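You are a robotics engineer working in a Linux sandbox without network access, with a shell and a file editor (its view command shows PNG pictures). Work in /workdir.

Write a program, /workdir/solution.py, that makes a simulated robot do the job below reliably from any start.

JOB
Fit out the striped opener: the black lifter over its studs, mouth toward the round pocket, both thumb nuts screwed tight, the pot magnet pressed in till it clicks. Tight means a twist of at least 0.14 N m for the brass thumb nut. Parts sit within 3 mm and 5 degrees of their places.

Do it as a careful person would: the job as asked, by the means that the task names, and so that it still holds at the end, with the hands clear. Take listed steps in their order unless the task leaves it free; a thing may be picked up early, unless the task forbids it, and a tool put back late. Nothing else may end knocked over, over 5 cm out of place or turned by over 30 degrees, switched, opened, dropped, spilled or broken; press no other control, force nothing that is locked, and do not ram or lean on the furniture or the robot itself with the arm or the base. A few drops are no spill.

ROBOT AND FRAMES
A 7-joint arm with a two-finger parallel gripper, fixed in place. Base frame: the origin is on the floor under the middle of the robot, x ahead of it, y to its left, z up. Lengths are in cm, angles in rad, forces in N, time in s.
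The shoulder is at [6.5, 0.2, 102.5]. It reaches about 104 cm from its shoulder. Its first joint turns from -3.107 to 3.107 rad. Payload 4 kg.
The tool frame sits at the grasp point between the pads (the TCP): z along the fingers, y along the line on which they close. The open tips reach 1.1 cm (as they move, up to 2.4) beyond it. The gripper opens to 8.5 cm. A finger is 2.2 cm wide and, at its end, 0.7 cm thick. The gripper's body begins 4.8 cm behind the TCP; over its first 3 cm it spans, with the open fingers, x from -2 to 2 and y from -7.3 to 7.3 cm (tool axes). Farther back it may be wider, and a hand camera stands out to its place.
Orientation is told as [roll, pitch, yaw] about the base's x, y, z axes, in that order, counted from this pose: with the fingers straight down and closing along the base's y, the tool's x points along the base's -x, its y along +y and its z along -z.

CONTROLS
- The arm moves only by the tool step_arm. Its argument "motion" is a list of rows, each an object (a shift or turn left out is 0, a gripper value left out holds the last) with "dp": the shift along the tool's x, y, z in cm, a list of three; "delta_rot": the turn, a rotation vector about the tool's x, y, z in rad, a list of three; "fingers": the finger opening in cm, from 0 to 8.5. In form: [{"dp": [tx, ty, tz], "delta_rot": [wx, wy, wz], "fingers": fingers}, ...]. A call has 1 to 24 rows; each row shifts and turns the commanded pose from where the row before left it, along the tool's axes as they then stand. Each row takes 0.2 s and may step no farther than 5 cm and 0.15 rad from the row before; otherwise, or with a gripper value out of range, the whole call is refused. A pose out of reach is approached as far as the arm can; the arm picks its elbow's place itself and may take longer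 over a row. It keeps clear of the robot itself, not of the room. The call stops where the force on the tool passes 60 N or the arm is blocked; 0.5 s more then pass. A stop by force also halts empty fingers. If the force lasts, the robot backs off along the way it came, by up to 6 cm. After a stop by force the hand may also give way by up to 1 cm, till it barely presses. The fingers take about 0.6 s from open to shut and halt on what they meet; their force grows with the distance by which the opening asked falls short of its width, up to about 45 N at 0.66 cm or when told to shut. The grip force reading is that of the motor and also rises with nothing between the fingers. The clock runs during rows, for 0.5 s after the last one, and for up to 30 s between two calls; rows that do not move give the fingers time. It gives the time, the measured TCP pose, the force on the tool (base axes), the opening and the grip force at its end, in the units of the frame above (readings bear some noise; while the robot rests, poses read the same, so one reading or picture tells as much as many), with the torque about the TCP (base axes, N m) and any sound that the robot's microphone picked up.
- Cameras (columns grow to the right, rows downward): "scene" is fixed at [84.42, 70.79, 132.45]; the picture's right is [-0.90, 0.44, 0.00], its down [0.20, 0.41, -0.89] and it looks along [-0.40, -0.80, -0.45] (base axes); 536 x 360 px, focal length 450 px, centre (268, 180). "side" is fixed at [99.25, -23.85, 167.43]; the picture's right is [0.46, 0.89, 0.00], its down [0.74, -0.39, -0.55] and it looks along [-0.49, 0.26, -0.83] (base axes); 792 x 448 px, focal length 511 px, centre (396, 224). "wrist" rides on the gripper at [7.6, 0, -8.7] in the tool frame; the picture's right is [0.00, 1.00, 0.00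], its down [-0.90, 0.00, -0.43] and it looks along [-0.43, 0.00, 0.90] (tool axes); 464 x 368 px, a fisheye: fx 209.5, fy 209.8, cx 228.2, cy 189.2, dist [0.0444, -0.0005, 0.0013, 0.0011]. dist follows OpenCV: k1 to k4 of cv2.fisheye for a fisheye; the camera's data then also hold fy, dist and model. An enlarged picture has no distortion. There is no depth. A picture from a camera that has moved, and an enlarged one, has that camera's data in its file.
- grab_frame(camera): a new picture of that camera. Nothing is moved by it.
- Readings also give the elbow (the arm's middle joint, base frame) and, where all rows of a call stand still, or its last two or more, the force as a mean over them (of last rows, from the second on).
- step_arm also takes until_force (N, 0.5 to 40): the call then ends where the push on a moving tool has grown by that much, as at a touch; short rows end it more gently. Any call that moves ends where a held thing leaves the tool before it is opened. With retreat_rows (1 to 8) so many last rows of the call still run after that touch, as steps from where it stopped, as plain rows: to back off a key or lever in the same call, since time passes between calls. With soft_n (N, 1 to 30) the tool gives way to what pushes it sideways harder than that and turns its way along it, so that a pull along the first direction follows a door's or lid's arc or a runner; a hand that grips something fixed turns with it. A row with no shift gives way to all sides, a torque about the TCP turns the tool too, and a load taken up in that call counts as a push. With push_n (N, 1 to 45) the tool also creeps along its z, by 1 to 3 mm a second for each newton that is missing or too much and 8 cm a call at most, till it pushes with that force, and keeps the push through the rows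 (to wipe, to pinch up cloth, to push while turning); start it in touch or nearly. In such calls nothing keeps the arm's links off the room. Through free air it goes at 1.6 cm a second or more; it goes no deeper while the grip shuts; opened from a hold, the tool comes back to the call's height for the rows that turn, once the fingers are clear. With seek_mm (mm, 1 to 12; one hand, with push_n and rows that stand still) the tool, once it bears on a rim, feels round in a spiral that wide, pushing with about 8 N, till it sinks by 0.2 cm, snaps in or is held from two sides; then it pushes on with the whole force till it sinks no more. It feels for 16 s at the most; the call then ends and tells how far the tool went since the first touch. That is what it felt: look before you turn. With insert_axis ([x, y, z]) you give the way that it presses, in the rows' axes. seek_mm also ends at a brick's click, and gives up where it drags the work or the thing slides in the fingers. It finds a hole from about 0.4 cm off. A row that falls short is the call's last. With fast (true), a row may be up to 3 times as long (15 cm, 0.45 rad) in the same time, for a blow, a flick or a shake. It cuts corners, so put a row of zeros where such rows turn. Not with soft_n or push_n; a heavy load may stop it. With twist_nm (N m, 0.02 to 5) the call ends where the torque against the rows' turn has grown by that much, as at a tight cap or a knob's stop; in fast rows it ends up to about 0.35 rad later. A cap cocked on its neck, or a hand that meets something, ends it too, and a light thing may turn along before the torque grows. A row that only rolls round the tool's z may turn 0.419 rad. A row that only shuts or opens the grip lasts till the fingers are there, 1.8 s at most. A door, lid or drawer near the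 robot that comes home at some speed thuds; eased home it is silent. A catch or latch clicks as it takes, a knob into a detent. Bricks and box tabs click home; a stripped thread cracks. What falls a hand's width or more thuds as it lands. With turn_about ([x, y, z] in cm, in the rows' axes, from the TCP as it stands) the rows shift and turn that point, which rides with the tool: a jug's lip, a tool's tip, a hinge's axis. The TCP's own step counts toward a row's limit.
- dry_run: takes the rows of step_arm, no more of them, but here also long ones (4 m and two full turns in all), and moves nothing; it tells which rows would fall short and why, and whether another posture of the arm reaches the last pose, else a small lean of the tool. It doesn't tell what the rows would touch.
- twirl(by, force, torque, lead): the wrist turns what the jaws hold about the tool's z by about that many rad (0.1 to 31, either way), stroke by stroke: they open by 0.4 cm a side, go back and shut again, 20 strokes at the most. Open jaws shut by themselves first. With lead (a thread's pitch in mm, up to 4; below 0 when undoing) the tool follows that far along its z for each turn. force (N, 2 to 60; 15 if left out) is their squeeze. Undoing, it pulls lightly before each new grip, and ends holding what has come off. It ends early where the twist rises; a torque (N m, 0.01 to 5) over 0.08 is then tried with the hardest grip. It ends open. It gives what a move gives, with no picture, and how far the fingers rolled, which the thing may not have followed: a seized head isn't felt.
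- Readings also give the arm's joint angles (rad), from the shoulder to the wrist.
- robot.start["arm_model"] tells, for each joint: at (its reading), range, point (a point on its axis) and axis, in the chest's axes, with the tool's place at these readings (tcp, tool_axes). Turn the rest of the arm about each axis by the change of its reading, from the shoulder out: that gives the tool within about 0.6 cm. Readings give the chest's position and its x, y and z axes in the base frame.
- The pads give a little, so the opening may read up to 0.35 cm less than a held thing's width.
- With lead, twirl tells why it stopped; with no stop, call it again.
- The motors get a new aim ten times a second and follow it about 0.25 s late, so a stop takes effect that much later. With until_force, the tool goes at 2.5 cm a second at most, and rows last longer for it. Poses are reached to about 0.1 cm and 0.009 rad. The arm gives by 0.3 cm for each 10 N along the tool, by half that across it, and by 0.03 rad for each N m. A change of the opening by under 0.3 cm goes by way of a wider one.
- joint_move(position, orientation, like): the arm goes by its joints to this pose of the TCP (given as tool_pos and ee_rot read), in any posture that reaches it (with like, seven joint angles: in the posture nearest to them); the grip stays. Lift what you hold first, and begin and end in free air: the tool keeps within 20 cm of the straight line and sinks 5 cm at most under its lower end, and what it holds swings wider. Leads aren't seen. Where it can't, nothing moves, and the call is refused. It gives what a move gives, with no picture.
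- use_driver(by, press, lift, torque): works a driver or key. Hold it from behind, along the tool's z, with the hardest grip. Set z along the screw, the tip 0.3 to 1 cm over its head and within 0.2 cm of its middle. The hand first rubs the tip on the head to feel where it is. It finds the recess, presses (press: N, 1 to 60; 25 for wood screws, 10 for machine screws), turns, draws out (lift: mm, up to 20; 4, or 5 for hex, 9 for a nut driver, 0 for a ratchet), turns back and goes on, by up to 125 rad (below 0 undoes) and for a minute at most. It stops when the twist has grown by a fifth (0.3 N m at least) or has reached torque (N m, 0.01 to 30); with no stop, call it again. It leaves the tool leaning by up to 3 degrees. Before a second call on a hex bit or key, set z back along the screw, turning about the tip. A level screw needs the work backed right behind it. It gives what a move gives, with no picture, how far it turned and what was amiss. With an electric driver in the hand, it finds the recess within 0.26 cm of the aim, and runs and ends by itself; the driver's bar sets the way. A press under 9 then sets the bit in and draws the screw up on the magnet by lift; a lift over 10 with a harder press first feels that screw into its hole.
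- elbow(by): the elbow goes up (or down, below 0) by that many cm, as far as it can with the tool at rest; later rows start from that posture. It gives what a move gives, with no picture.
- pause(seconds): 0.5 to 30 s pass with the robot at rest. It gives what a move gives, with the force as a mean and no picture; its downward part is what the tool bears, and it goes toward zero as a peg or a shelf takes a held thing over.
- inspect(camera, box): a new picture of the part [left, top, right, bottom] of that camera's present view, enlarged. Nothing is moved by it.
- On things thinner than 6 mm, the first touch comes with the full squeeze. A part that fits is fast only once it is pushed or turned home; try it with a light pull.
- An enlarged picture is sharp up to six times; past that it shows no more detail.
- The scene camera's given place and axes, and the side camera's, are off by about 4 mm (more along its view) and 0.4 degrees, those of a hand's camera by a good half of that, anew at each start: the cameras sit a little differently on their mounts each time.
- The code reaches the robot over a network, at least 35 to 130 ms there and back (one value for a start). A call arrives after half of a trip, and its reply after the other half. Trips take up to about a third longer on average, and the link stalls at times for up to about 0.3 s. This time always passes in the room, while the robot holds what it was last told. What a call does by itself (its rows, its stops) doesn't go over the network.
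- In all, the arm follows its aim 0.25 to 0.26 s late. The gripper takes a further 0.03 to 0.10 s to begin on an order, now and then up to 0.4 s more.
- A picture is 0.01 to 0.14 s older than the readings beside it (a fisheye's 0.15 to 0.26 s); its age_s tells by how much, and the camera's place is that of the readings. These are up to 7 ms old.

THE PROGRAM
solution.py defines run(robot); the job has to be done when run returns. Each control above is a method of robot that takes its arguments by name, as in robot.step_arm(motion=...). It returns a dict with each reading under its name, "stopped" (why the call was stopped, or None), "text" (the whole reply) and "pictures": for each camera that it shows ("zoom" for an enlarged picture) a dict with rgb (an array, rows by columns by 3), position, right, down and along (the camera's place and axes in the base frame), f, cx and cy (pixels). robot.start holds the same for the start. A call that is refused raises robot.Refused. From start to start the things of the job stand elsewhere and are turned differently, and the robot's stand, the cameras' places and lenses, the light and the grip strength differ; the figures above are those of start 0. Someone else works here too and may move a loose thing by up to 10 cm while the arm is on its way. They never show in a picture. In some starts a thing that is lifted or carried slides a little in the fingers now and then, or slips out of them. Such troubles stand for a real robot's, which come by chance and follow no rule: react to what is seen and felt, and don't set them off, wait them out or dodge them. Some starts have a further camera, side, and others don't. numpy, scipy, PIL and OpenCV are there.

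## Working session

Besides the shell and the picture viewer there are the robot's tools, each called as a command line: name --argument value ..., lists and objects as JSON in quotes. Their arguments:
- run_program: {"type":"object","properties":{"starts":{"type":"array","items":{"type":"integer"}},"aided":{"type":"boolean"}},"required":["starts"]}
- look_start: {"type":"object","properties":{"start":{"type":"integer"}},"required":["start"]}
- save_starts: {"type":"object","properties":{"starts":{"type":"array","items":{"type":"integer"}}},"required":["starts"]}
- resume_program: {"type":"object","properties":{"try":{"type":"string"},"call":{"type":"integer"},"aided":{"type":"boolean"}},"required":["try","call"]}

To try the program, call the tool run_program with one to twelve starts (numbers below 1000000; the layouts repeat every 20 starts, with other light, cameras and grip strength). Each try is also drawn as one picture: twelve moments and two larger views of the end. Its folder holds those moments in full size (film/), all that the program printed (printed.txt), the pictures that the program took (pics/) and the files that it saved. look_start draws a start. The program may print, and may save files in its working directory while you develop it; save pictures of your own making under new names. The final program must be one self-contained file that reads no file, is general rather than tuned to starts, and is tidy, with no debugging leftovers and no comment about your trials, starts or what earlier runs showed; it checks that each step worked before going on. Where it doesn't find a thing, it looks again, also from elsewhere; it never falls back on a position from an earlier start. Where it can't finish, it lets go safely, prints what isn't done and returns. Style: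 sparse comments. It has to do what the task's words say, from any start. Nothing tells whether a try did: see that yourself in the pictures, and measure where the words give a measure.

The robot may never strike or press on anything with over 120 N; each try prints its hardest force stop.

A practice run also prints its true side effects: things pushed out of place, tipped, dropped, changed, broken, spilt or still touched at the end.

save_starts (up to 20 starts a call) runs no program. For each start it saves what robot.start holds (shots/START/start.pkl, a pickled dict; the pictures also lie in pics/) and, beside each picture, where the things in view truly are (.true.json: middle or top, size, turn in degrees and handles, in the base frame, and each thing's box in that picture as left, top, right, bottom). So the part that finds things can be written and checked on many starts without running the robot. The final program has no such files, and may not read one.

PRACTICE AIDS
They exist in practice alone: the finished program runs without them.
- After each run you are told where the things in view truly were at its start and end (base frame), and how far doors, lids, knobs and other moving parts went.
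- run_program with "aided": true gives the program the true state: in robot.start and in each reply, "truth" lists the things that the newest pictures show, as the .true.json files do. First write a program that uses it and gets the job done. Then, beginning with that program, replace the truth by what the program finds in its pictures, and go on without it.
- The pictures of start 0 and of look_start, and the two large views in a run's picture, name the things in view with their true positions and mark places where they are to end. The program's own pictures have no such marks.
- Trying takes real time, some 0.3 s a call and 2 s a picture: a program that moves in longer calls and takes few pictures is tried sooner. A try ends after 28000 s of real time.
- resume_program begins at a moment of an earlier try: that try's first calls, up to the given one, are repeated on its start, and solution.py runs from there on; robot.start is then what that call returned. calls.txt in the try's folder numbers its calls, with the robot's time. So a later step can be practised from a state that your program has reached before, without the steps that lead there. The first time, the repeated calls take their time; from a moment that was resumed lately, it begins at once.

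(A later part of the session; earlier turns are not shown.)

run_program --starts '[0,1,9]' --aided true

```text
start 0: the program ran to its end; ended at 849 s after 369 calls; force stops 0; side effects: none; picture: runs/013_start0/film.png
truly, at the start (base frame, cm): black lifter middle [66.6, -23.4, 84.1], turned -117.0 degrees; brass thumb nut middle [62.5, 16.1, 83.8], turned 11.0 degrees; brass thumb nut middle [62.4, 27.3, 83.8], turned 14.0 degrees; pot magnet middle [72.7, 16.7, 83.6], turned 153.0 degrees; striped opener middle [64.5, -1.5, 85.9], turned -90.0 degrees
truly, at the end (base frame, cm): black lifter middle [64.4, -5.9, 87.2], turned -91.0 degrees; brass thumb nut middle [59.6, -5.0, 87.3], turned -119.0 degrees; brass thumb nut middle [69.4, -5.1, 87.3], turned -54.0 degrees; pot magnet middle [64.4, -12.0, 85.9], turned 64.0 degrees; striped opener middle [64.5, -1.5, 85.8], turned -90.0 degrees; battery pack middle [92.5, -8.9, 93.5], turned -90.0 degrees; hand brush middle [88.2, -23.1, 86.9], turned -90.0 degrees; orbital sander middle [92.5, -4.3, 90.3], turned -90.0 degrees; sander switch middle [91.8, 3.7, 94.3], slid to 0.0 (shut 0.0, open 1.4); sander pad middle [92.5, -0.5, 83.7], turned to -0.0 degrees (shut 0.0, open 360.0); straight bit middle [85.8, 14.3, 83.4], turned -6.0 degrees; router switch middle [97.0, 15.0, 88.7], turned to -0.0 degrees (shut 0.0, open 30.0)
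truly, parts that move: sander switch slides from 0 (shut) to 14 (open) mm: 0 at the start, 0 to 0 on the way, 0 at the end; battery latch turns from 0 (shut) to 60 (open) degrees: 0 at the start, 0 to 0 on the way, 0 at the end; sander pad turns from 0 (shut) to 360 (open) degrees: -0 at the start, -0 to -0 on the way, -0 at the end; router switch turns from 0 (shut) to 30 (open) degrees: -0 at the start, -0 to -0 on the way, -0 at the end; home key slides from 0 (shut) to 3 (open) mm: -0 at the start, -0 to -0 on the way, -0 at the end; bit change key slides from 0 (shut) to 3 (open) mm: -0 at the start, -0 to -0 on the way, -0 at the end; jog forward key slides from 0 (shut) to 3 (open) mm: -0 at the start, -0 to -0 on the way, -0 at the end; bit height handwheel turns from 0 (shut) to 360 (open) degrees: -0 at the start, -0 to -0 on the way, -0 at the end
The opener is fitted out.

start 1: the program ran to its end; ended at 1731 s after 728 calls; force stops 0; side effects: none; picture: runs/013_start1/film.png
truly, at the start (base frame, cm): black lifter middle [47.4, -23.1, 84.1], turned 174.0 degrees; brass thumb nut middle [48.9, 26.5, 83.8], turned 176.0 degrees; brass thumb nut middle [37.6, 12.9, 83.8], turned 139.0 degrees; pot magnet middle [53.8, 26.7, 83.6], turned -112.0 degrees; bit height handwheel middle [37.5, 44.0, 74.9], turned to -0.0 degrees (shut 0.0, open 360.0)
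truly, at the end (base frame, cm): black lifter middle [49.4, -1.0, 87.2], turned -90.0 degrees; brass thumb nut middle [54.4, -0.1, 87.3], turned 103.0 degrees; brass thumb nut middle [44.6, 0.0, 87.3], turned 89.0 degrees; pot magnet middle [49.4, -7.1, 85.9], turned -156.0 degrees; striped opener middle [49.5, 3.4, 85.8], turned -90.0 degrees; battery latch middle [77.5, -7.7, 92.1], turned to 0.0 degrees (shut 0.0, open 60.0); battery pack middle [77.5, -3.9, 93.5], turned -90.0 degrees; hand brush middle [73.2, -18.0, 86.9], turned -90.0 degrees; orbital sander middle [77.5, 0.7, 90.3], turned -90.0 degrees; sander switch middle [76.8, 8.7, 94.3], slid to 0.0 (shut 0.0, open 1.4); sander pad middle [77.5, 4.5, 83.7], turned to -0.0 degrees (shut 0.0, open 360.0); straight bit middle [70.8, 19.3, 83.4], turned -6.0 degrees; home key middle [82.2, -17.9, 87.1], slid to -0.0 (shut 0.0, open 0.3); bit change key middle [82.2, -23.1, 87.1], slid to -0.0 (shut 0.0, open 0.3); jog forward key middle [86.0, -20.5, 87.1], slid to -0.0 (shut 0.0, open 0.3); jog down key middle [86.0, -23.9, 87.1], slid to -0.0 (shut 0.0, open 0.3)
truly, parts that move: bit height handwheel turns from 0 (shut) to 360 (open) degrees: -0 at the start, -0 to -0 on the way, -0 at the end; sander switch slides from 0 (shut) to 14 (open) mm: 0 at the start, 0 to 0 on the way, 0 at the end; battery latch turns from 0 (shut) to 60 (open) degrees: 0 at the start, 0 to 0 on the way, 0 at the end; sander pad turns from 0 (shut) to 360 (open) degrees: -0 at the start, -0 to -0 on the way, -0 at the end; router switch turns from 0 (shut) to 30 (open) degrees: -0 at the start, -0 to -0 on the way, -0 at the end; home key slides from 0 (shut) to 3 (open) mm: -0 at the start, -0 to -0 on the way, -0 at the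 end; bit change key slides from 0 (shut) to 3 (open) mm: -0 at the start, -0 to -0 on the way, -0 at the end; jog forward key slides from 0 (shut) to 3 (open) mm: -0 at the start, -0 to -0 on the way, -0 at the end
Could not yet press the magnet in: it slipped out.
Could not yet press the magnet in: it slipped out.
The opener is fitted out.

start 9: the program ran to its end; ended at 770 s after 281 calls; force stops 0; side effects: none; picture: runs/013_start9/film.png
truly, at the start (base frame, cm): black lifter middle [63.9, -16.8, 84.1], turned -84.0 degrees; brass thumb nut middle [47.7, 38.4, 83.8], turned -161.0 degrees; brass thumb nut middle [52.4, -9.7, 83.8], turned -17.0 degrees; pot magnet middle [43.6, 18.1, 83.6], turned -79.0 degrees
truly, at the end (base frame, cm): black lifter middle [54.4, 4.0, 87.2], turned -90.0 degrees; brass thumb nut middle [59.4, 5.0, 87.3], turned 129.0 degrees; brass thumb nut middle [49.6, 5.0, 87.3], turned 48.0 degrees; pot magnet middle [54.4, -2.0, 85.9], turned -81.0 degrees; striped opener middle [54.5, 8.5, 85.8], turned -90.0 degrees; battery latch middle [82.5, -2.7, 92.1], turned to 0.0 degrees (shut 0.0, open 60.0); battery pack middle [82.5, 1.1, 93.5], turned -90.0 degrees; hand brush middle [78.2, -13.0, 86.9], turned -90.0 degrees; orbital sander middle [82.5, 5.7, 90.3], turned -90.0 degrees; sander pad middle [82.5, 9.5, 83.7], turned to -0.0 degrees (shut 0.0, open 360.0); straight bit middle [75.8, 24.3, 83.4], turned -6.0 degrees; home key middle [87.2, -12.9, 87.1], slid to -0.0 (shut 0.0, open 0.3); bit change key middle [87.2, -18.1, 87.1], slid to -0.0 (shut 0.0, open 0.3); jog forward key middle [91.0, -15.5, 87.1], slid to -0.0 (shut 0.0, open 0.3); jog left key middle [94.2, -12.1, 87.1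], slid to -0.0 (shut 0.0, open 0.3); router switch middle [87.0, 25.0, 88.7], turned to -0.0 degrees (shut 0.0, open 30.0)
truly, parts that move: battery latch turns from 0 (shut) to 60 (open) degrees: 0 at the start, 0 to 0 on the way, 0 at the end; sander pad turns from 0 (shut) to 360 (open) degrees: -0 at the start, -0 to -0 on the way, -0 at the end; sander switch slides from 0 (shut) to 14 (open) mm: 0 at the start, 0 to 0 on the way, 0 at the end; router switch turns from 0 (shut) to 30 (open) degrees: -0 at the start, -0 to -0 on the way, -0 at the end; home key slides from 0 (shut) to 3 (open) mm: -0 at the start, -0 to -0 on the way, -0 at the end; bit change key slides from 0 (shut) to 3 (open) mm: -0 at the start, -0 to -0 on the way, -0 at the end; jog forward key slides from 0 (shut) to 3 (open) mm: -0 at the start, -0 to -0 on the way, -0 at the end; bit height handwheel turns from 0 (shut) to 360 (open) degrees: -0 at the start, -0 to -0 on the way, -0 at the end
The opener is fitted out.
```

```bash
cd /workdir; ls; ls runs | tail -20; cat build.sh; wc -l p*.py dev.py; ls runs/013_start0
```

```text
body.py
body_collect.py
build.sh
bundle.py
cal.pkl
cal12.pkl
cal2.pkl
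dev.py
lib0.py
lib1.py
main.py
mont.py
p1_vision.py
p1b_parts.py
p2_arm.py
p3_job.py
pics
runs
shots
show.py
solution.py
start0
t1.py
t10.py
t11.py
t12.py
t13.py
t14.py
t15.py
t16.py
t17.py
t2.py
t3.py
t4.py
t5.py
t6.py
t7.py
t8.py
t9.py
vis.py
vis0.py
x_flip.py
004_start0
005_start0
006_start0
007_start0
008_start0
009_start0
010_start0
010_start1
010_start11
010_start3
010_start7
010_start9
011_start1
012_start13
012_start17
012_start3
012_start4
013_start0
013_start1
013_start9
#!/bin/sh
cd /workdir; cat p1_vision.py p1b_parts.py p2_arm.py p3_job.py > main.py; cat main.py "$@" > solution.py; python3 -m pyflakes main.py 2>/dev/null; python3 -c "import main"; wc -l main.py
  252 p1_vision.py
  244 p1b_parts.py
  139 p2_arm.py
  422 p3_job.py
   60 dev.py
 1117 total
calls.txt
film
film.png
log.txt
pics
pics.pkl
printed.txt
solution.py
```

```bash
cd /workdir; cat p2_arm.py p3_job.py
```

```text
def hand(p, yaw, pitch=0.):
    """Tool pose; a positive pitch points the fingers toward the camera's side."""
    return Pose(p, turn(UP * yaw) @ TOOL_DOWN @ turn([0, pitch, 0]))


def azimuth(p):
    return np.arctan2(p[1], p[0])


def swing(pose):
    """Turn of the hand from the yaw at which its camera is on the side away from the robot."""
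    return (np.arctan2(-pose.R[0, 1], pose.R[1, 1]) - azimuth(pose.p)) % (2 * PI) - PI


def heading(pose):
    """Yaw of the hand, counted so that the last joint never winds up."""
    return azimuth(pose.p) - PI + swing(pose)


def with_camera_at(p, yaw, pitch):
    return hand(p, yaw, pitch) @ Pose(-CAMERA)


@functools.lru_cache(None)
def hand_points(opening):
    """Points on the fingers, the gripper's body, the wrist and the camera, in the tool frame."""
    def slab(x0, x1, y0, y1, z, nx, ny):
        return grid(Pose([0, 0, 0]), np.linspace(x0, x1, nx), np.linspace(y0, y1, ny), z).reshape(-1, 3)

    slabs = [slab(-half, half, s * opening / 2, s * (opening / 2 + thick), finger_reach(opening) - back, 6, 3)
             for back, half, thick in ((0, 1.1, .7), (.6, 1.1, .7), (1.2, 1.1, .9), (2, 1.1, 1.3), (3, 1.1, 1.7),
                                       (4, 1.3, 2.2), (5.5, 1.6, 3.5)) for s in (1, -1)]
    slabs += [slab(-2, 2, -7.3, 7.3, -4.8, 3, 9), slab(-3.8, 3.8, -7.3, 7.3, -7.8, 3, 9)]
    slabs += [slab(-4.7, 4.7, -4.7, 4.7, z, 3, 5) for z in (-12, -16, -21, -26, -31)]
    return np.vstack(slabs + [slab(5.5, 10, -2.3, 2.3, z, 4, 4) for z in (-6.8, -11)])


def between(a, b, step, angle_step=.12):
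    """Poses on the straight way from a to b."""
    yaw, sweep = heading(a), heading(b) - heading(a)
    lean = turn(-UP * yaw) @ a.R
    bend = rotation_vector(lean.T @ turn(-UP * heading(b)) @ b.R)
    n = int(max(np.linalg.norm(b.p - a.p) / step, (abs(sweep) + np.linalg.norm(bend)) / angle_step)) + 1
    return [Pose(a.p + t * (b.p - a.p), turn(UP * (yaw + t * sweep)) @ lean @ turn(t * bend))
            for t in np.arange(1, n + 1) / n]


class Arm:
    """Keeps the measured pose (tool) and the commanded one (aim)."""

    def __init__(self, robot):
        self.robot, self.mount = robot, np.zeros(6)
        self.take(robot.start, True)
        self.lens = robot.start['pictures']['wrist']
        self.lens_tool = self.tool
        self.shoulder = np.add(robot.start['chest position'], robot.start['arm_model']['point'][1])

    def take(self, reply, resync=False):
        self.reply, self.width = reply, reply['width']
        self.tool = Pose(reply['tool_pos'], Rotation.from_euler('xyz', reply['ee_rot']).as_matrix() @ TOOL_DOWN)
        self.cut_short = bool(reply['stopped']) or 'out of reach' in reply['text']
        if resync or self.cut_short:
            self.aim = self.tool
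        return reply

    def overreach(self, pose):
        return max(np.linalg.norm(pose.out([0, 0, -WRIST]) - self.shoulder) - 72., 0.)

    def within_reach(self, pose):
        return pose.moved(-1.2 * self.overreach(pose) * unit(pose.p * [1, 1, 0]))

    def strain(self, pose):
        """Above 10 where the arm can't take the pose, small where it is at ease."""
        near = np.linalg.norm(pose.out([0, 0, -WRIST]) - self.shoulder) < 30
        wound = abs(swing(pose)) - 2.4 + max(pose.R[2, 0], 0) * 1.15
        return 20 * near + 20 * min(self.overreach(pose), 2) + 100 * max(wound, 0) + .1 * abs(swing(pose))

    def rows(self, poses, step):
        rows, last = [], self.aim
        for pose in poses:
            for new in between(last, pose, step):
                rows.append({'dp': last.into(new.p).tolist(), 'delta_rot': rotation_vector(last.R.T @ new.R).tolist()})
                last = new
        return rows

    def move(self, *poses, step=3., fingers=None, still=0, **options):
        """Goes through the poses; tells whether it got to the last."""
        rows = self.rows(poses, step) + [{}] * still
        if fingers is not None:
            rows[0] = dict(rows[0], fingers=float(fingers))
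        self.aim = poses[-1] if poses else self.aim
        for first in range(0, len(rows), 24):
            self.take(self.robot.step_arm(motion=rows[first:first + 24], **options))
            if self.cut_short:
                return False
        return True

    def shift(self, vector, **options):
        return self.move(self.aim.moved(vector), **options)

    def travel(self, pose, height, **options):
        """Up to the height, across, and down to the pose."""
        way = [pose]
        if np.hypot(*(pose.p - self.aim.p)[:2]) > 1 or np.linalg.norm(pose.R - self.aim.R) > .1:
            ends = [Pose([*end.p[:2], max(height, end.p[2])], end.R) for end in (self.aim, pose)]
            way = [end for end, low in zip(ends, (self.aim, pose)) if end.p[2] > low.p[2] + .1] + way
        return self.move(*way, **options)

    def settle(self, pose, tolerance=.04):
        """Trims the aim till the measured pose is the one wanted."""
        self.move(pose, step=1., still=1)
        for _ in range(6):
            error, twist = pose.p - self.tool.p, rotation_vector(pose.R @ self.tool.R.T)
            if self.cut_short or np.hypot(*error[:2]) < tolerance and np.linalg.norm(twist) < .006:
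                break
            self.move(Pose(self.aim.p + .6 * error, turn(.6 * twist) @ self.aim.R))

    def grip(self, opening):
        self.take(self.robot.step_arm(motion=[{'fingers': float(opening)}]))

    def unfold(self, pose):
        """Goes by the joints into the posture with the elbow up."""
        angles = Rotation.from_matrix(pose.R @ TOOL_DOWN).as_euler('xyz')
        self.take(self.robot.joint_move(position=pose.p.tolist(), orientation=angles.tolist(),
                                        like=[.1, .5, 0, 1.3, 0, 1.1, 0]), True)

    def look(self, target=None, radius=None):
        """The hand camera's whole picture, or an enlarged one of what lies within radius of target."""
        if target is None:
            return View(self.robot.grab_frame(camera='wrist')['pictures']['wrist'], self.tool, self.width, self.mount)
        lens = View(self.lens, self.lens_tool, self.width, self.mount)
        point = self.lens_tool.out(self.tool.into(target))
        size = np.array(lens.rgb.shape[1::-1])
        half = np.clip(self.lens['f'] * np.arctan(radius / np.linalg.norm(point - lens.camera.p)), 39, 150)
        centre = np.clip(lens.project(point), half, size - half)
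        frame = [int(round(v)) for v in (*(centre - half), *(centre + half))]
        return View(self.robot.inspect(camera='wrist', box=frame)['pictures']['zoom'], self.tool, self.width, self.mount)


class Setback(Exception):
    """The step in hand has to begin again; near is where its part was last."""

    def __init__(self, reason, near=None):
        super().__init__(reason)
        self.near = near


class Job:
    LEANS = (-PI / 6, PI / 3)
    TWIST = .24

    def __init__(self, robot):
        self.robot, self.arm = robot, Arm(robot)
        self.opener = self.held = self.in_hand = None
        self.fitted, self.loose, self.failed_grasps = [], [], []

    @property
    def clear_height(self):
        return self.opener.p[2] + 6.2

    def bench(self, loose=True):
        return Bench(self.opener, self.fitted + (self.loose if loose else []))

    def view_from(self, pose, target=None, radius=None):
        self.arm.travel(self.arm.within_reach(pose), self.clear_height, step=4., fingers=8.5, still=2)
        return self.arm.look(target, radius)

    # Finding things

    def find_opener(self):
        """Finds the opener, and calibrates the hand camera on it from several sides."""
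        arm, spread = self.arm, [1, 1, 2, FIXED, FIXED, .1]
        for x, y in ((58, 5), (52, 22), (52, -15), (44, 5), (66, 5)):
            arm.unfold(with_camera_at([x, y, 122], -PI, .25))
            arm.move(arm.aim, fingers=8.5, still=2)
            view = arm.look()
            score, guess = spot_opener(view)
            if score < .6:
                continue
            self.opener = fit([view], opener_edges, guess, spread, (.6, .6, .4, .3))[0]
            top = self.opener.p
            views = [self.view_from(with_camera_at(top + offset, yaw * PI, pitch), top, 15)
                     for offset, yaw, pitch in (((4, 0, 26), -1, .1), ((0, 0, 22), -1, .45), ((0, 12, 24), -.5, -.2),
                                                ((0, -3, 24), -.5, .3), ((-6, 0, 22), -1, .2), ((0, -10, 24), -1.5, -.1))]
            self.opener, match = fit(views, opener_edges, self.opener, spread, (.6, .5, .4, .3, .2, .1, .1), calibrate=True)
            if match.mean() > .55:
                return
            arm.mount[:] = 0
        raise Setback('the opener was not found')

    def overlook(self, part, x, y, height, reach):
        """Looks down from a place in the opener's frame, notes the loose things there and returns hits for the part."""
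        eye = self.opener.out([x, y, BENCH + height])
        view = self.view_from(with_camera_at(eye, azimuth(eye) / 2 - PI, .07), eye - UP * height, .65 * height)
        area, bench = (x - reach, x + reach, y - reach, y + reach), self.bench(False)
        self.loose = [(p, pose) for p, pose in self.loose if abs(self.opener.into(pose.p)[:2] - [x, y]).max() > reach - 3]
        wanted = []
        for kind, count, clearly in ((LIFTER, 1, .5), (NUT, 2, .7), (MAGNET, 1, .78)):
            if sum(p is kind for p, _ in self.fitted) < count:
                hits = [hit for hit in distinct(spot(view, bench, kind, area, kind is part), kind.radius)
                        if not any(p is kind and gap(pose, hit[1]) < 1.2 for p, pose in self.fitted)]
                self.loose += [(kind, pose) for score, pose in hits[:count] if score > clearly]
                wanted = hits if kind is part else wanted
        return wanted

    def measure(self, part, guess):
        """The part's pose from close pictures, or None if it isn't there. Begins above it."""
        bench, size = self.bench(False), part.radius + 2.5
        views = [self.arm.look(guess.p, size)]
        x, y, _ = self.opener.into(guess.p)
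        hits = [pose for _, pose in spot(views[0], bench, part, (x - 1.6, x + 1.6, y - 1.6, y + 1.6), True)]
        if not hits:
            return None
        if part.round:
            hits = hits[:30] + [Pose([*hits[0].p[:2], bench.height(hits[0].p) + part.rest_height(R)], R)
                                for R in part.attitudes(True)[:2]]
        else:
            hits = [pose @ Pose.level([0, 0, 0], yaw) for pose in hits[:6] for yaw in (0, PI)]
        for side in (0., 1.3, -1.3):
            above = hand([*hits[0].p[:2], self.clear_height], azimuth(guess.p) - PI + side)
            views.append(self.view_from(above @ Pose([3, 0, 0]), hits[0].p, size))
            if side == 0:
                pose, score = best_fit(views, bench, part, [pose for pose in hits if pose.tilt < .1][:12])
                if score > .62 and pose.tilt < .1:
                    break
        else:
            if not part.round:
                hits += [pose @ Pose([0, 0, .4], turn(lean)) for pose in hits[:4]
                         for lean in ([.2, 0, 0], [-.2, 0, 0], [0, .35, 0], [0, -.35, 0])]
            pose, score = best_fit(views, bench, part, hits)
        if score < .45:
            return None
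        if pose.tilt < (.08 if part.round else .03):
            level = Pose.level(pose.p, pose.yaw)
            pose = fit(views, part.edges, level, [.2, .2, .2, FIXED, FIXED, .05], (.12, .08))[0]
        return pose

    def search_around(self, part, point, rejected, tries):
        for _ in range(tries):
            x, y, _ = self.opener.into(point)
            hits = [pose for score, pose in self.overlook(part, x, y, 26, 12)
                    if score > .42 and all(gap(pose, other) > 1.5 for other in rejected)]
            if not hits:
                return None
            if gap(hits[0], Pose(point)) > 3:
                self.overlook(part, *self.opener.into(hits[0].p)[:2], 26, 12)
            pose = self.measure(part, hits[0])
            if pose is not None:
                self.loose = [(p, other) for p, other in self.loose if gap(pose, other) > (2 if part.round else 3)]
                return pose
            rejected.append(hits[0])

    def locate(self, part, near):
        """Looks where the part was last, then over the whole bench, then again from other places."""
        for places in (((24, 2), (-3, 2), (-30, 2)), ((12, 8), (-15, 8), (-40, 8)), ((28, -2), (9, -2), (-10, -2), (-29, -2))):
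            rejected = []
            pose = None if near is None else self.search_around(part, near, rejected, 3)
            if pose is not None:
                return pose
            hits = distinct([hit for x, y in places for hit in self.overlook(part, x, y, 32, 19)], part.radius)
            for _, guess in [hit for hit in hits if all(gap(hit[1], other) > 1.5 for other in rejected)][:4]:
                pose = self.search_around(part, guess.p, rejected, 2)
                if pose is not None:
                    return pose
        raise Setback('it was not found')

    # Gripping and carrying

    def grasps(self, part, pose, pitches):
        """(cost, tool pose, opening) for grips at these pitches, across the part's axis or along it."""
        bench, axis, floor = self.bench(), pose.R[:, 2], pose.p[2] - part.rest_height(pose.R)
        if part.round:
            ring = np.c_[disc(0, 0, 1, 36), np.zeros(36)]
            lines = [(unit(y - axis * (y @ axis)), part.width) for y in ring if abs(y @ axis) < .25]
            lines += [(s * axis, np.ptp(part.corners[:, 2])) for s in (1, -1) if abs(axis[2]) < .25]
        else:
            lines = [(s * pose.R[:, 1], part.width) for s in (1, -1)]
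        for (y, width), pitch in itertools.product(lines, pitches):
            x = unit(np.cross(UP, y))
            R = np.array([x, y, np.cross(x, y)]).T @ turn([0, pitch, 0])
            leaning = abs(pitch) > .4
            sideways = [-.9 if pitch > 0 else -.25] if leaning else [0, .3, -.3, .55, -.55]
            for aside, higher, play in itertools.product(sideways, (0, .25, .5), (1.3, .6)):
                tips = R[2] @ [-aside, 0, 0] - 1.1 * abs(R[2, 0]) - width / 2 * abs(R[2, 1])
                depth = (floor + (.22 if leaning else part.tip_height) + higher - pose.p[2] - tips) / R[2, 2]
                tool = Pose(pose.p + R @ [-aside, 0, depth - finger_reach(width)], R)
                points = np.vstack([hand_points(width + play), hand_points(width)[:72]])
                cost = bench.crowding(tool.out(points)) + self.arm.strain(tool) + self.arm.strain(tool.moved(3 * UP))
                cost += 2 * abs(aside - sideways[0]) + 6 * higher + .8 * (play < 1)
                cost += sum(2 for other in self.failed_grasps if np.linalg.norm(other.R - R) < .4)
                yield cost, tool, width, width + play

    def pick(self, part, pose, tool, width, opening):
        arm = self.arm
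        above = tool.moved(UP * (2 * part.rest_height(pose.R) + .6))
        arm.travel(above, self.clear_height, fingers=opening, still=2)
        seen, match = fit([arm.look(pose.p, part.radius + 2)], part.edges, pose, [.3, .3, .03, .01, .01, .03], (.3, .15, .08))
        if match.mean() < (.45 if pose.tilt < .3 else .33):
            raise Setback('it has moved', pose.p)
        tool, above = (seen @ pose.inverse() @ at for at in (tool, above))
        arm.settle(above, .08)
        if not arm.move(tool.moved(.15 * UP), step=.6, until_force=5) and arm.tool.p[2] > tool.p[2] + .45:
            self.failed_grasps.append(tool)
            raise Setback('something is in the way of the fingers', pose.p)
        arm.settle(tool, .08)
        arm.grip(0)
        if not width - .45 < arm.width < width + .3:
            self.failed_grasps.append(tool)
            arm.grip(opening)
            raise Setback('the grip missed', pose.p)
        centred = seen.moved(-arm.tool.R[:, 1] * arm.tool.into(seen.p)[1])
        view = arm.look(seen.p, part.radius + 2)
        self.held = part
        self.in_hand = arm.tool.inverse() @ fit([view], part.edges, centred, [.3, .3, .01, .003, .003, .03], (.3, .15, .08))[0]

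    def check_hold(self):
        if self.arm.width < .9 or 'left the tool' in self.arm.reply['text']:
            self.held = None
            raise Setback('it slipped out', self.arm.tool.p)

    def carry(self, tool, height):
        for _ in range(3):
            arrived = self.arm.travel(tool, height, step=2., still=2)
            self.check_hold()
            if arrived:
                return

    def look_at_held(self):
        """Measures where the part now is between the fingers."""
        part, tool = self.held, self.arm.tool
        known = tool @ self.in_hand
        views = [self.arm.look(known.p, part.radius + 2)]
        pose, match = fit(views, part.edges, known, [.2, .2, .01, .003, .003, .02], (.15, .08), tool.R)
        starts = [tool @ Pose(self.in_hand.p + [x, 0, z], turn([0, pitch, 0]) @ self.in_hand.R)
                  for x, z, pitch in itertools.product((0, -.5, .5), (0, .5), (0, -.3, .3))]
        slid, other = max((fit(views, part.edges, start, [.5, .1, .5, .02, .3, .02], (.4, .25, .15, .08), tool.R)
                           for start in starts), key=lambda result: evidence(result[1]))
        if other.mean() > match.mean() + .08:
            pose, match = slid, other
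        self.in_hand = tool.inverse() @ pose
        return match.mean()

    def set_down(self, R):
        """Lays the held part on a free spot of the bench, with the hand at the rotation R but for its yaw."""
        arm, part, bench, options = self.arm, self.held, self.bench(), []
        open_hand, here = hand_points(arm.width + 1.3), self.opener.into(arm.tool.out(self.in_hand.p))[:2]
        spots = [here] + [(x, y) for x in (-33, -29, -25, -22, 22, 25) for y in (-7, -3, 1, 5, 8)]
        for (x, y), yaw in itertools.product(spots, np.arange(24) * PI / 12):
            tool = Pose([0, 0, 0], turn(UP * yaw) @ R)
            lowest = min((tool @ self.in_hand).out(part.corners)[:, 2].min(), tool.out(open_hand)[:, 2].min() - .15)
            place = self.opener.out([x, y, BENCH])
            tool = tool.moved(place - tool.out(self.in_hand.p) * [1, 1, 0] - lowest * UP)
            pose = tool @ self.in_hand
            cost = bench.crowding(tool.out(open_hand)) + arm.strain(tool) + .02 * np.hypot(*(here - [x, y]))
            cost += sum(weight for margin, weight in ((.5, 20), (2.5, 3), (4, 1))
                        if bench.height(pose.out(part.corners), margin).max() > place[2] + .2)
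            cost += 3 * abs(pose.R[:, 2] @ unit(place * [1, 1, 0])) + 5 * (not (-8 < y < 10 and -36 < x < 27))
            options.append((cost, tool, np.hypot(*(here - [x, y]))))
        _, tool, distance = min(options, key=lambda option: option[0])
        self.carry(tool.moved(UP * .6), self.clear_height if distance > 1 else max(tool.p[2], arm.tool.p[2]) + 2)
        arm.move(tool.moved(-.3 * UP), step=.15, until_force=2.5)
        near, self.held = arm.tool.out(self.in_hand.p), None
        arm.grip(arm.width + 1.3)
        arm.shift(UP * 4, step=1.)
        return near

    def turn_over(self, part, pose):
        """Brings a tipped part a quarter turn nearer to upright, or to a spot where that can be done."""
        options = []
        for cost, tool, width, opening in self.grasps(part, pose, (0, *self.LEANS)):
            pitch, axis = np.arcsin(tool.R[2, 0]), tool.R.T @ pose.R[:, 2]
            for end in (0, *self.LEANS):
                R = hand([0, 0, 0], 0, end).R
                tilt = np.arccos(np.clip(R[2] @ axis, -1, 1))
                if end * pitch < -.1 or abs(end) + abs(pitch) < .3:
                    options.append((cost + 7 * tilt + 4 * abs(np.sin(2 * tilt)), R, tool, width, opening))
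        _, R, *grasp = min(options, key=lambda option: option[0])
        self.pick(part, pose, *grasp)
        return self.set_down(R)

    def take_upright(self, part, pose, seat):
        """Grips the part so that it can be seated; tells whether there is such a grip."""
        options = []
        for cost, tool, width, opening in self.grasps(part, pose, (0, .25, -.25) + ((.6, -.5) if pose.tilt > .3 else ())):
            askew = np.arccos(np.clip(-tool.R[:, 2] @ pose.R[:, 2], -1, 1))
            if askew < .4 and width == part.width:
                cost += 6 * askew + (0 if part.round else self.arm.strain(seat @ pose.inverse() @ tool))
                options.append((cost, tool, width, opening))
        if options:
            self.pick(part, pose, *min(options, key=lambda option: option[0])[1:])
        return bool(options)

    # Fitting

    def holding_at(self, pose):
        """Tool pose that puts the held part at pose; a round part may be turned any way about its axis."""
        tool = pose @ self.in_hand.inverse()
        if self.held.round:
            tool = Pose.level(pose.p, azimuth(pose.p) - PI - heading(tool)) @ Pose(tool.p - pose.p, tool.R)
        return tool

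    def insert(self, seat, depth):
        """Lowers the held part by depth onto its studs or into its pocket, to the pose seat in the opener's frame."""
        arm, part = self.arm, self.held
        for attempt in range(5):
            tool = self.holding_at(self.opener @ seat)
            back = -unit(tool.R[:, 0] * [1, 1, 0]) * 2
            self.carry(Pose([*(tool.p + back)[:2], self.clear_height], tool.R), self.clear_height)
            site = arm.look(self.opener.out(seat.p), part.radius + 3)
            self.opener = fit([site], site_edges, self.opener, [.1, .1, FIXED, FIXED, FIXED, .002], (.2, .12, .08))[0]
            if self.look_at_held() < .4 or (self.in_hand.R[2, 2] > -.9):
                raise Setback('it is askew in the fingers', self.set_down(self.upright_hand()))
            tool = self.holding_at(self.opener @ seat)
            self.carry(tool.moved(UP * (depth + .9)), self.clear_height)
            self.look_at_held()
            tool = self.holding_at(self.opener @ seat)
            arm.settle(tool.moved(UP * (depth + .3)))
            self.check_hold()
            arm.shift(-UP * (depth + .55), step=.15, until_force=6)
            self.check_hold()
            if arm.tool.p[2] > tool.p[2] + depth / 2 and attempt:
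                arm.take(self.robot.step_arm(motion=[{}] * 4, push_n=9, seek_mm=3), True)
                self.check_hold()
            if arm.tool.p[2] < tool.p[2] + min(depth / 2, .3):
                self.held = None
                arm.aim = arm.tool
                arm.grip(arm.width + 1.2)
                return
            arm.shift(UP * (depth + .5), step=.4)
        raise Setback('it does not go in', self.set_down(self.upright_hand()))

    def upright_hand(self):
        axis = self.in_hand.R[:, 2]
        return hand([0, 0, 0], 0, np.clip(np.arctan2(axis[0], -axis[2]), *self.LEANS)).R

    def bring(self, part, seat, depth, near):
        """Takes the part from wherever it lies to the seat."""
        for _ in range(6):
            pose = self.locate(part, near)
            off = (self.opener @ seat).inverse() @ pose
            if np.hypot(*off.p[:2]) < .2 and off.p[2] < depth / 2 and off.tilt < .1 and (part.round or abs(off.yaw) < .1):
                return
            if self.take_upright(part, pose, self.opener @ seat):
                return self.insert(seat, depth)
            near = self.turn_over(part, pose)
            self.arm.travel(hand([*near[:2], self.clear_height + 6], azimuth(near) - PI), self.clear_height + 4)
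            self.arm.unfold(self.arm.aim)
        raise Setback('it would not stand upright', near)

    def inspect_seated(self, part, seat):
        """The part's pose relative to the seat, from two sides."""
        goal = self.opener @ seat
        views = [self.view_from(hand(goal.p * [1, 1, 0] + UP * (self.clear_height + 1), azimuth(goal.p) - PI + side),
                                goal.p, part.radius + 3) for side in (.8, -.8)]
        self.opener = fit(views, opener_edges, self.opener, [.1, .1, FIXED, FIXED, FIXED, .003], (.2, .12, .08))[0]
        goal = self.opener @ seat
        pose, score = best_fit(views, self.bench(False), part, [goal.moved(UP * z) for z in (0, .4, .8)])
        if score < .4:
            raise Setback('it is not on its place', goal.p)
        return goal.inverse() @ pose

    def fit_lifter(self, near):
        seat = Pose(STUDS.mean(0) + 1.1 * UP)
        self.bring(LIFTER, seat, STUD_HEIGHT, near)
        off = self.inspect_seated(LIFTER, seat)
        if np.linalg.norm(off.p) > .2 or np.linalg.norm(rotation_vector(off.R)) > .06:
            raise Setback('it does not lie flat over the studs', self.opener.out(seat.p))
        self.fitted.append((LIFTER, self.opener @ seat))

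    def fit_nut(self, near, stud):
        arm, seat, travel = self.arm, Pose(stud + UP * (PLATE + .85)), .62
        self.bring(NUT, seat.moved(UP * travel), .45, near)
        for _ in range(3):
            off = self.inspect_seated(NUT, seat)
            if np.hypot(*off.p[:2]) > .3 or off.tilt > .25 or off.p[2] > travel + .3:
                raise Setback('it is not on its stud', self.opener.out(seat.p))
            axis = self.opener.out(seat.p + UP * (off.p[2] + NUT.tip_height - .85 + finger_reach(NUT.width)))
            arm.travel(hand(axis + 2.5 * UP, azimuth(axis) - PI), self.clear_height, fingers=3.2)
            arm.move(hand(axis, azimuth(axis) - PI), step=.6, until_force=6)
            tight = self.screw(axis)
            arm.grip(3.4)
            arm.shift(UP * 3, step=1.)
            if tight and self.inspect_seated(NUT, seat).p[2] < .17:
                self.fitted.append((NUT, self.opener @ seat))
                return
        raise Setback('it does not come tight', self.opener.out(seat.p))

    def screw(self, axis):
        """Runs the nut down and tightens it; tells whether it then resists the twist."""
        arm = self.arm
        for _ in range(6):
            arm.settle(hand([*axis[:2], arm.tool.p[2]], heading(arm.tool)))
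            arm.take(self.robot.twirl(by=12.5, force=15, torque=self.TWIST, lead=1.), True)
            if arm.cut_short:
                break
        for _ in range(6):
            arm.grip(3.2)
            arm.settle(hand([*axis[:2], arm.tool.p[2]], azimuth(axis) - PI + .5))
            slack = arm.take(self.robot.pause(seconds=.5))['torque'][2]
            arm.grip(0)
            twists = []
            for _ in range(20):
                arm.move(arm.aim @ Pose([0, 0, 0], turn([0, 0, .05])), still=2, twist_nm=self.TWIST)
                twists.append(arm.reply['torque'][2] - slack)
                if np.mean(twists[-2:]) > self.TWIST - .03 and len(twists) > 1:
                    return True
            if np.mean(sorted(twists)[-5:]) > .16:
                return True
        return False

    def fit_magnet(self, near):
        arm, seat = self.arm, Pose(POCKET + UP * (.6 - POCKET_DEPTH))
        self.bring(MAGNET, seat.moved(UP * .35), .45, near)
        arm.shift(UP * 2, step=1.)
        for force in (15, 30):
            home = self.opener.out(seat.p + UP * (.6 + finger_reach(0)))
            press = hand(home, azimuth(home) - PI)
            arm.travel(press.moved(UP * 2), self.clear_height)
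            arm.grip(0)
            arm.settle(press.moved(UP * 1.2), .08)
            arm.move(press.moved(-UP * 1.2), step=.15, until_force=force)
            clicked = 'snap' in arm.reply['text'] or 'click' in arm.reply['text']
            arm.shift(UP * 3, step=1.)
            off = self.inspect_seated(MAGNET, seat)
            if np.hypot(*off.p[:2]) > .4:
                break
            if off.p[2] < .15 and (clicked or force > 15):
                self.fitted.append((MAGNET, self.opener @ seat))
                return
        raise Setback('it does not click home', self.opener.out(seat.p))

    def withdraw(self):
        """Puts down what is held and takes the open hand clear."""
        if self.held is not None and self.arm.width > .9:
            self.set_down(self.upright_hand())
        self.held = None
        if self.opener is not None:
            self.arm.move(Pose([*self.arm.aim.p[:2], max(self.arm.aim.p[2], self.clear_height + 2)], self.arm.aim.R), step=1.5)
            self.arm.grip(8.5)


def run(robot):
    job = Job(robot)
    steps = [('find the opener', lambda near: job.find_opener()),
             ('put the lifter over the studs', job.fit_lifter),
             ('screw the first thumb nut tight', lambda near: job.fit_nut(near, STUDS[0])),
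             ('screw the second thumb nut tight', lambda near: job.fit_nut(near, STUDS[1])),
             ('press the magnet in', job.fit_magnet)]
    near, setbacks = None, 0
    while steps and setbacks < 12:
        name, step = steps[0]
        try:
            step(near)
            steps, near, setbacks, job.failed_grasps = steps[1:], None, 0, []
        except Setback as setback:
            print(f'Could not yet {name}: {setback}.')
            near, setbacks = setback.near, setbacks + (1 if setback.near is not None else 6)
    job.withdraw()
    print('Not done: ' + '; '.join(name for name, _ in steps) + '.' if steps else 'The opener is fitted out.')
```

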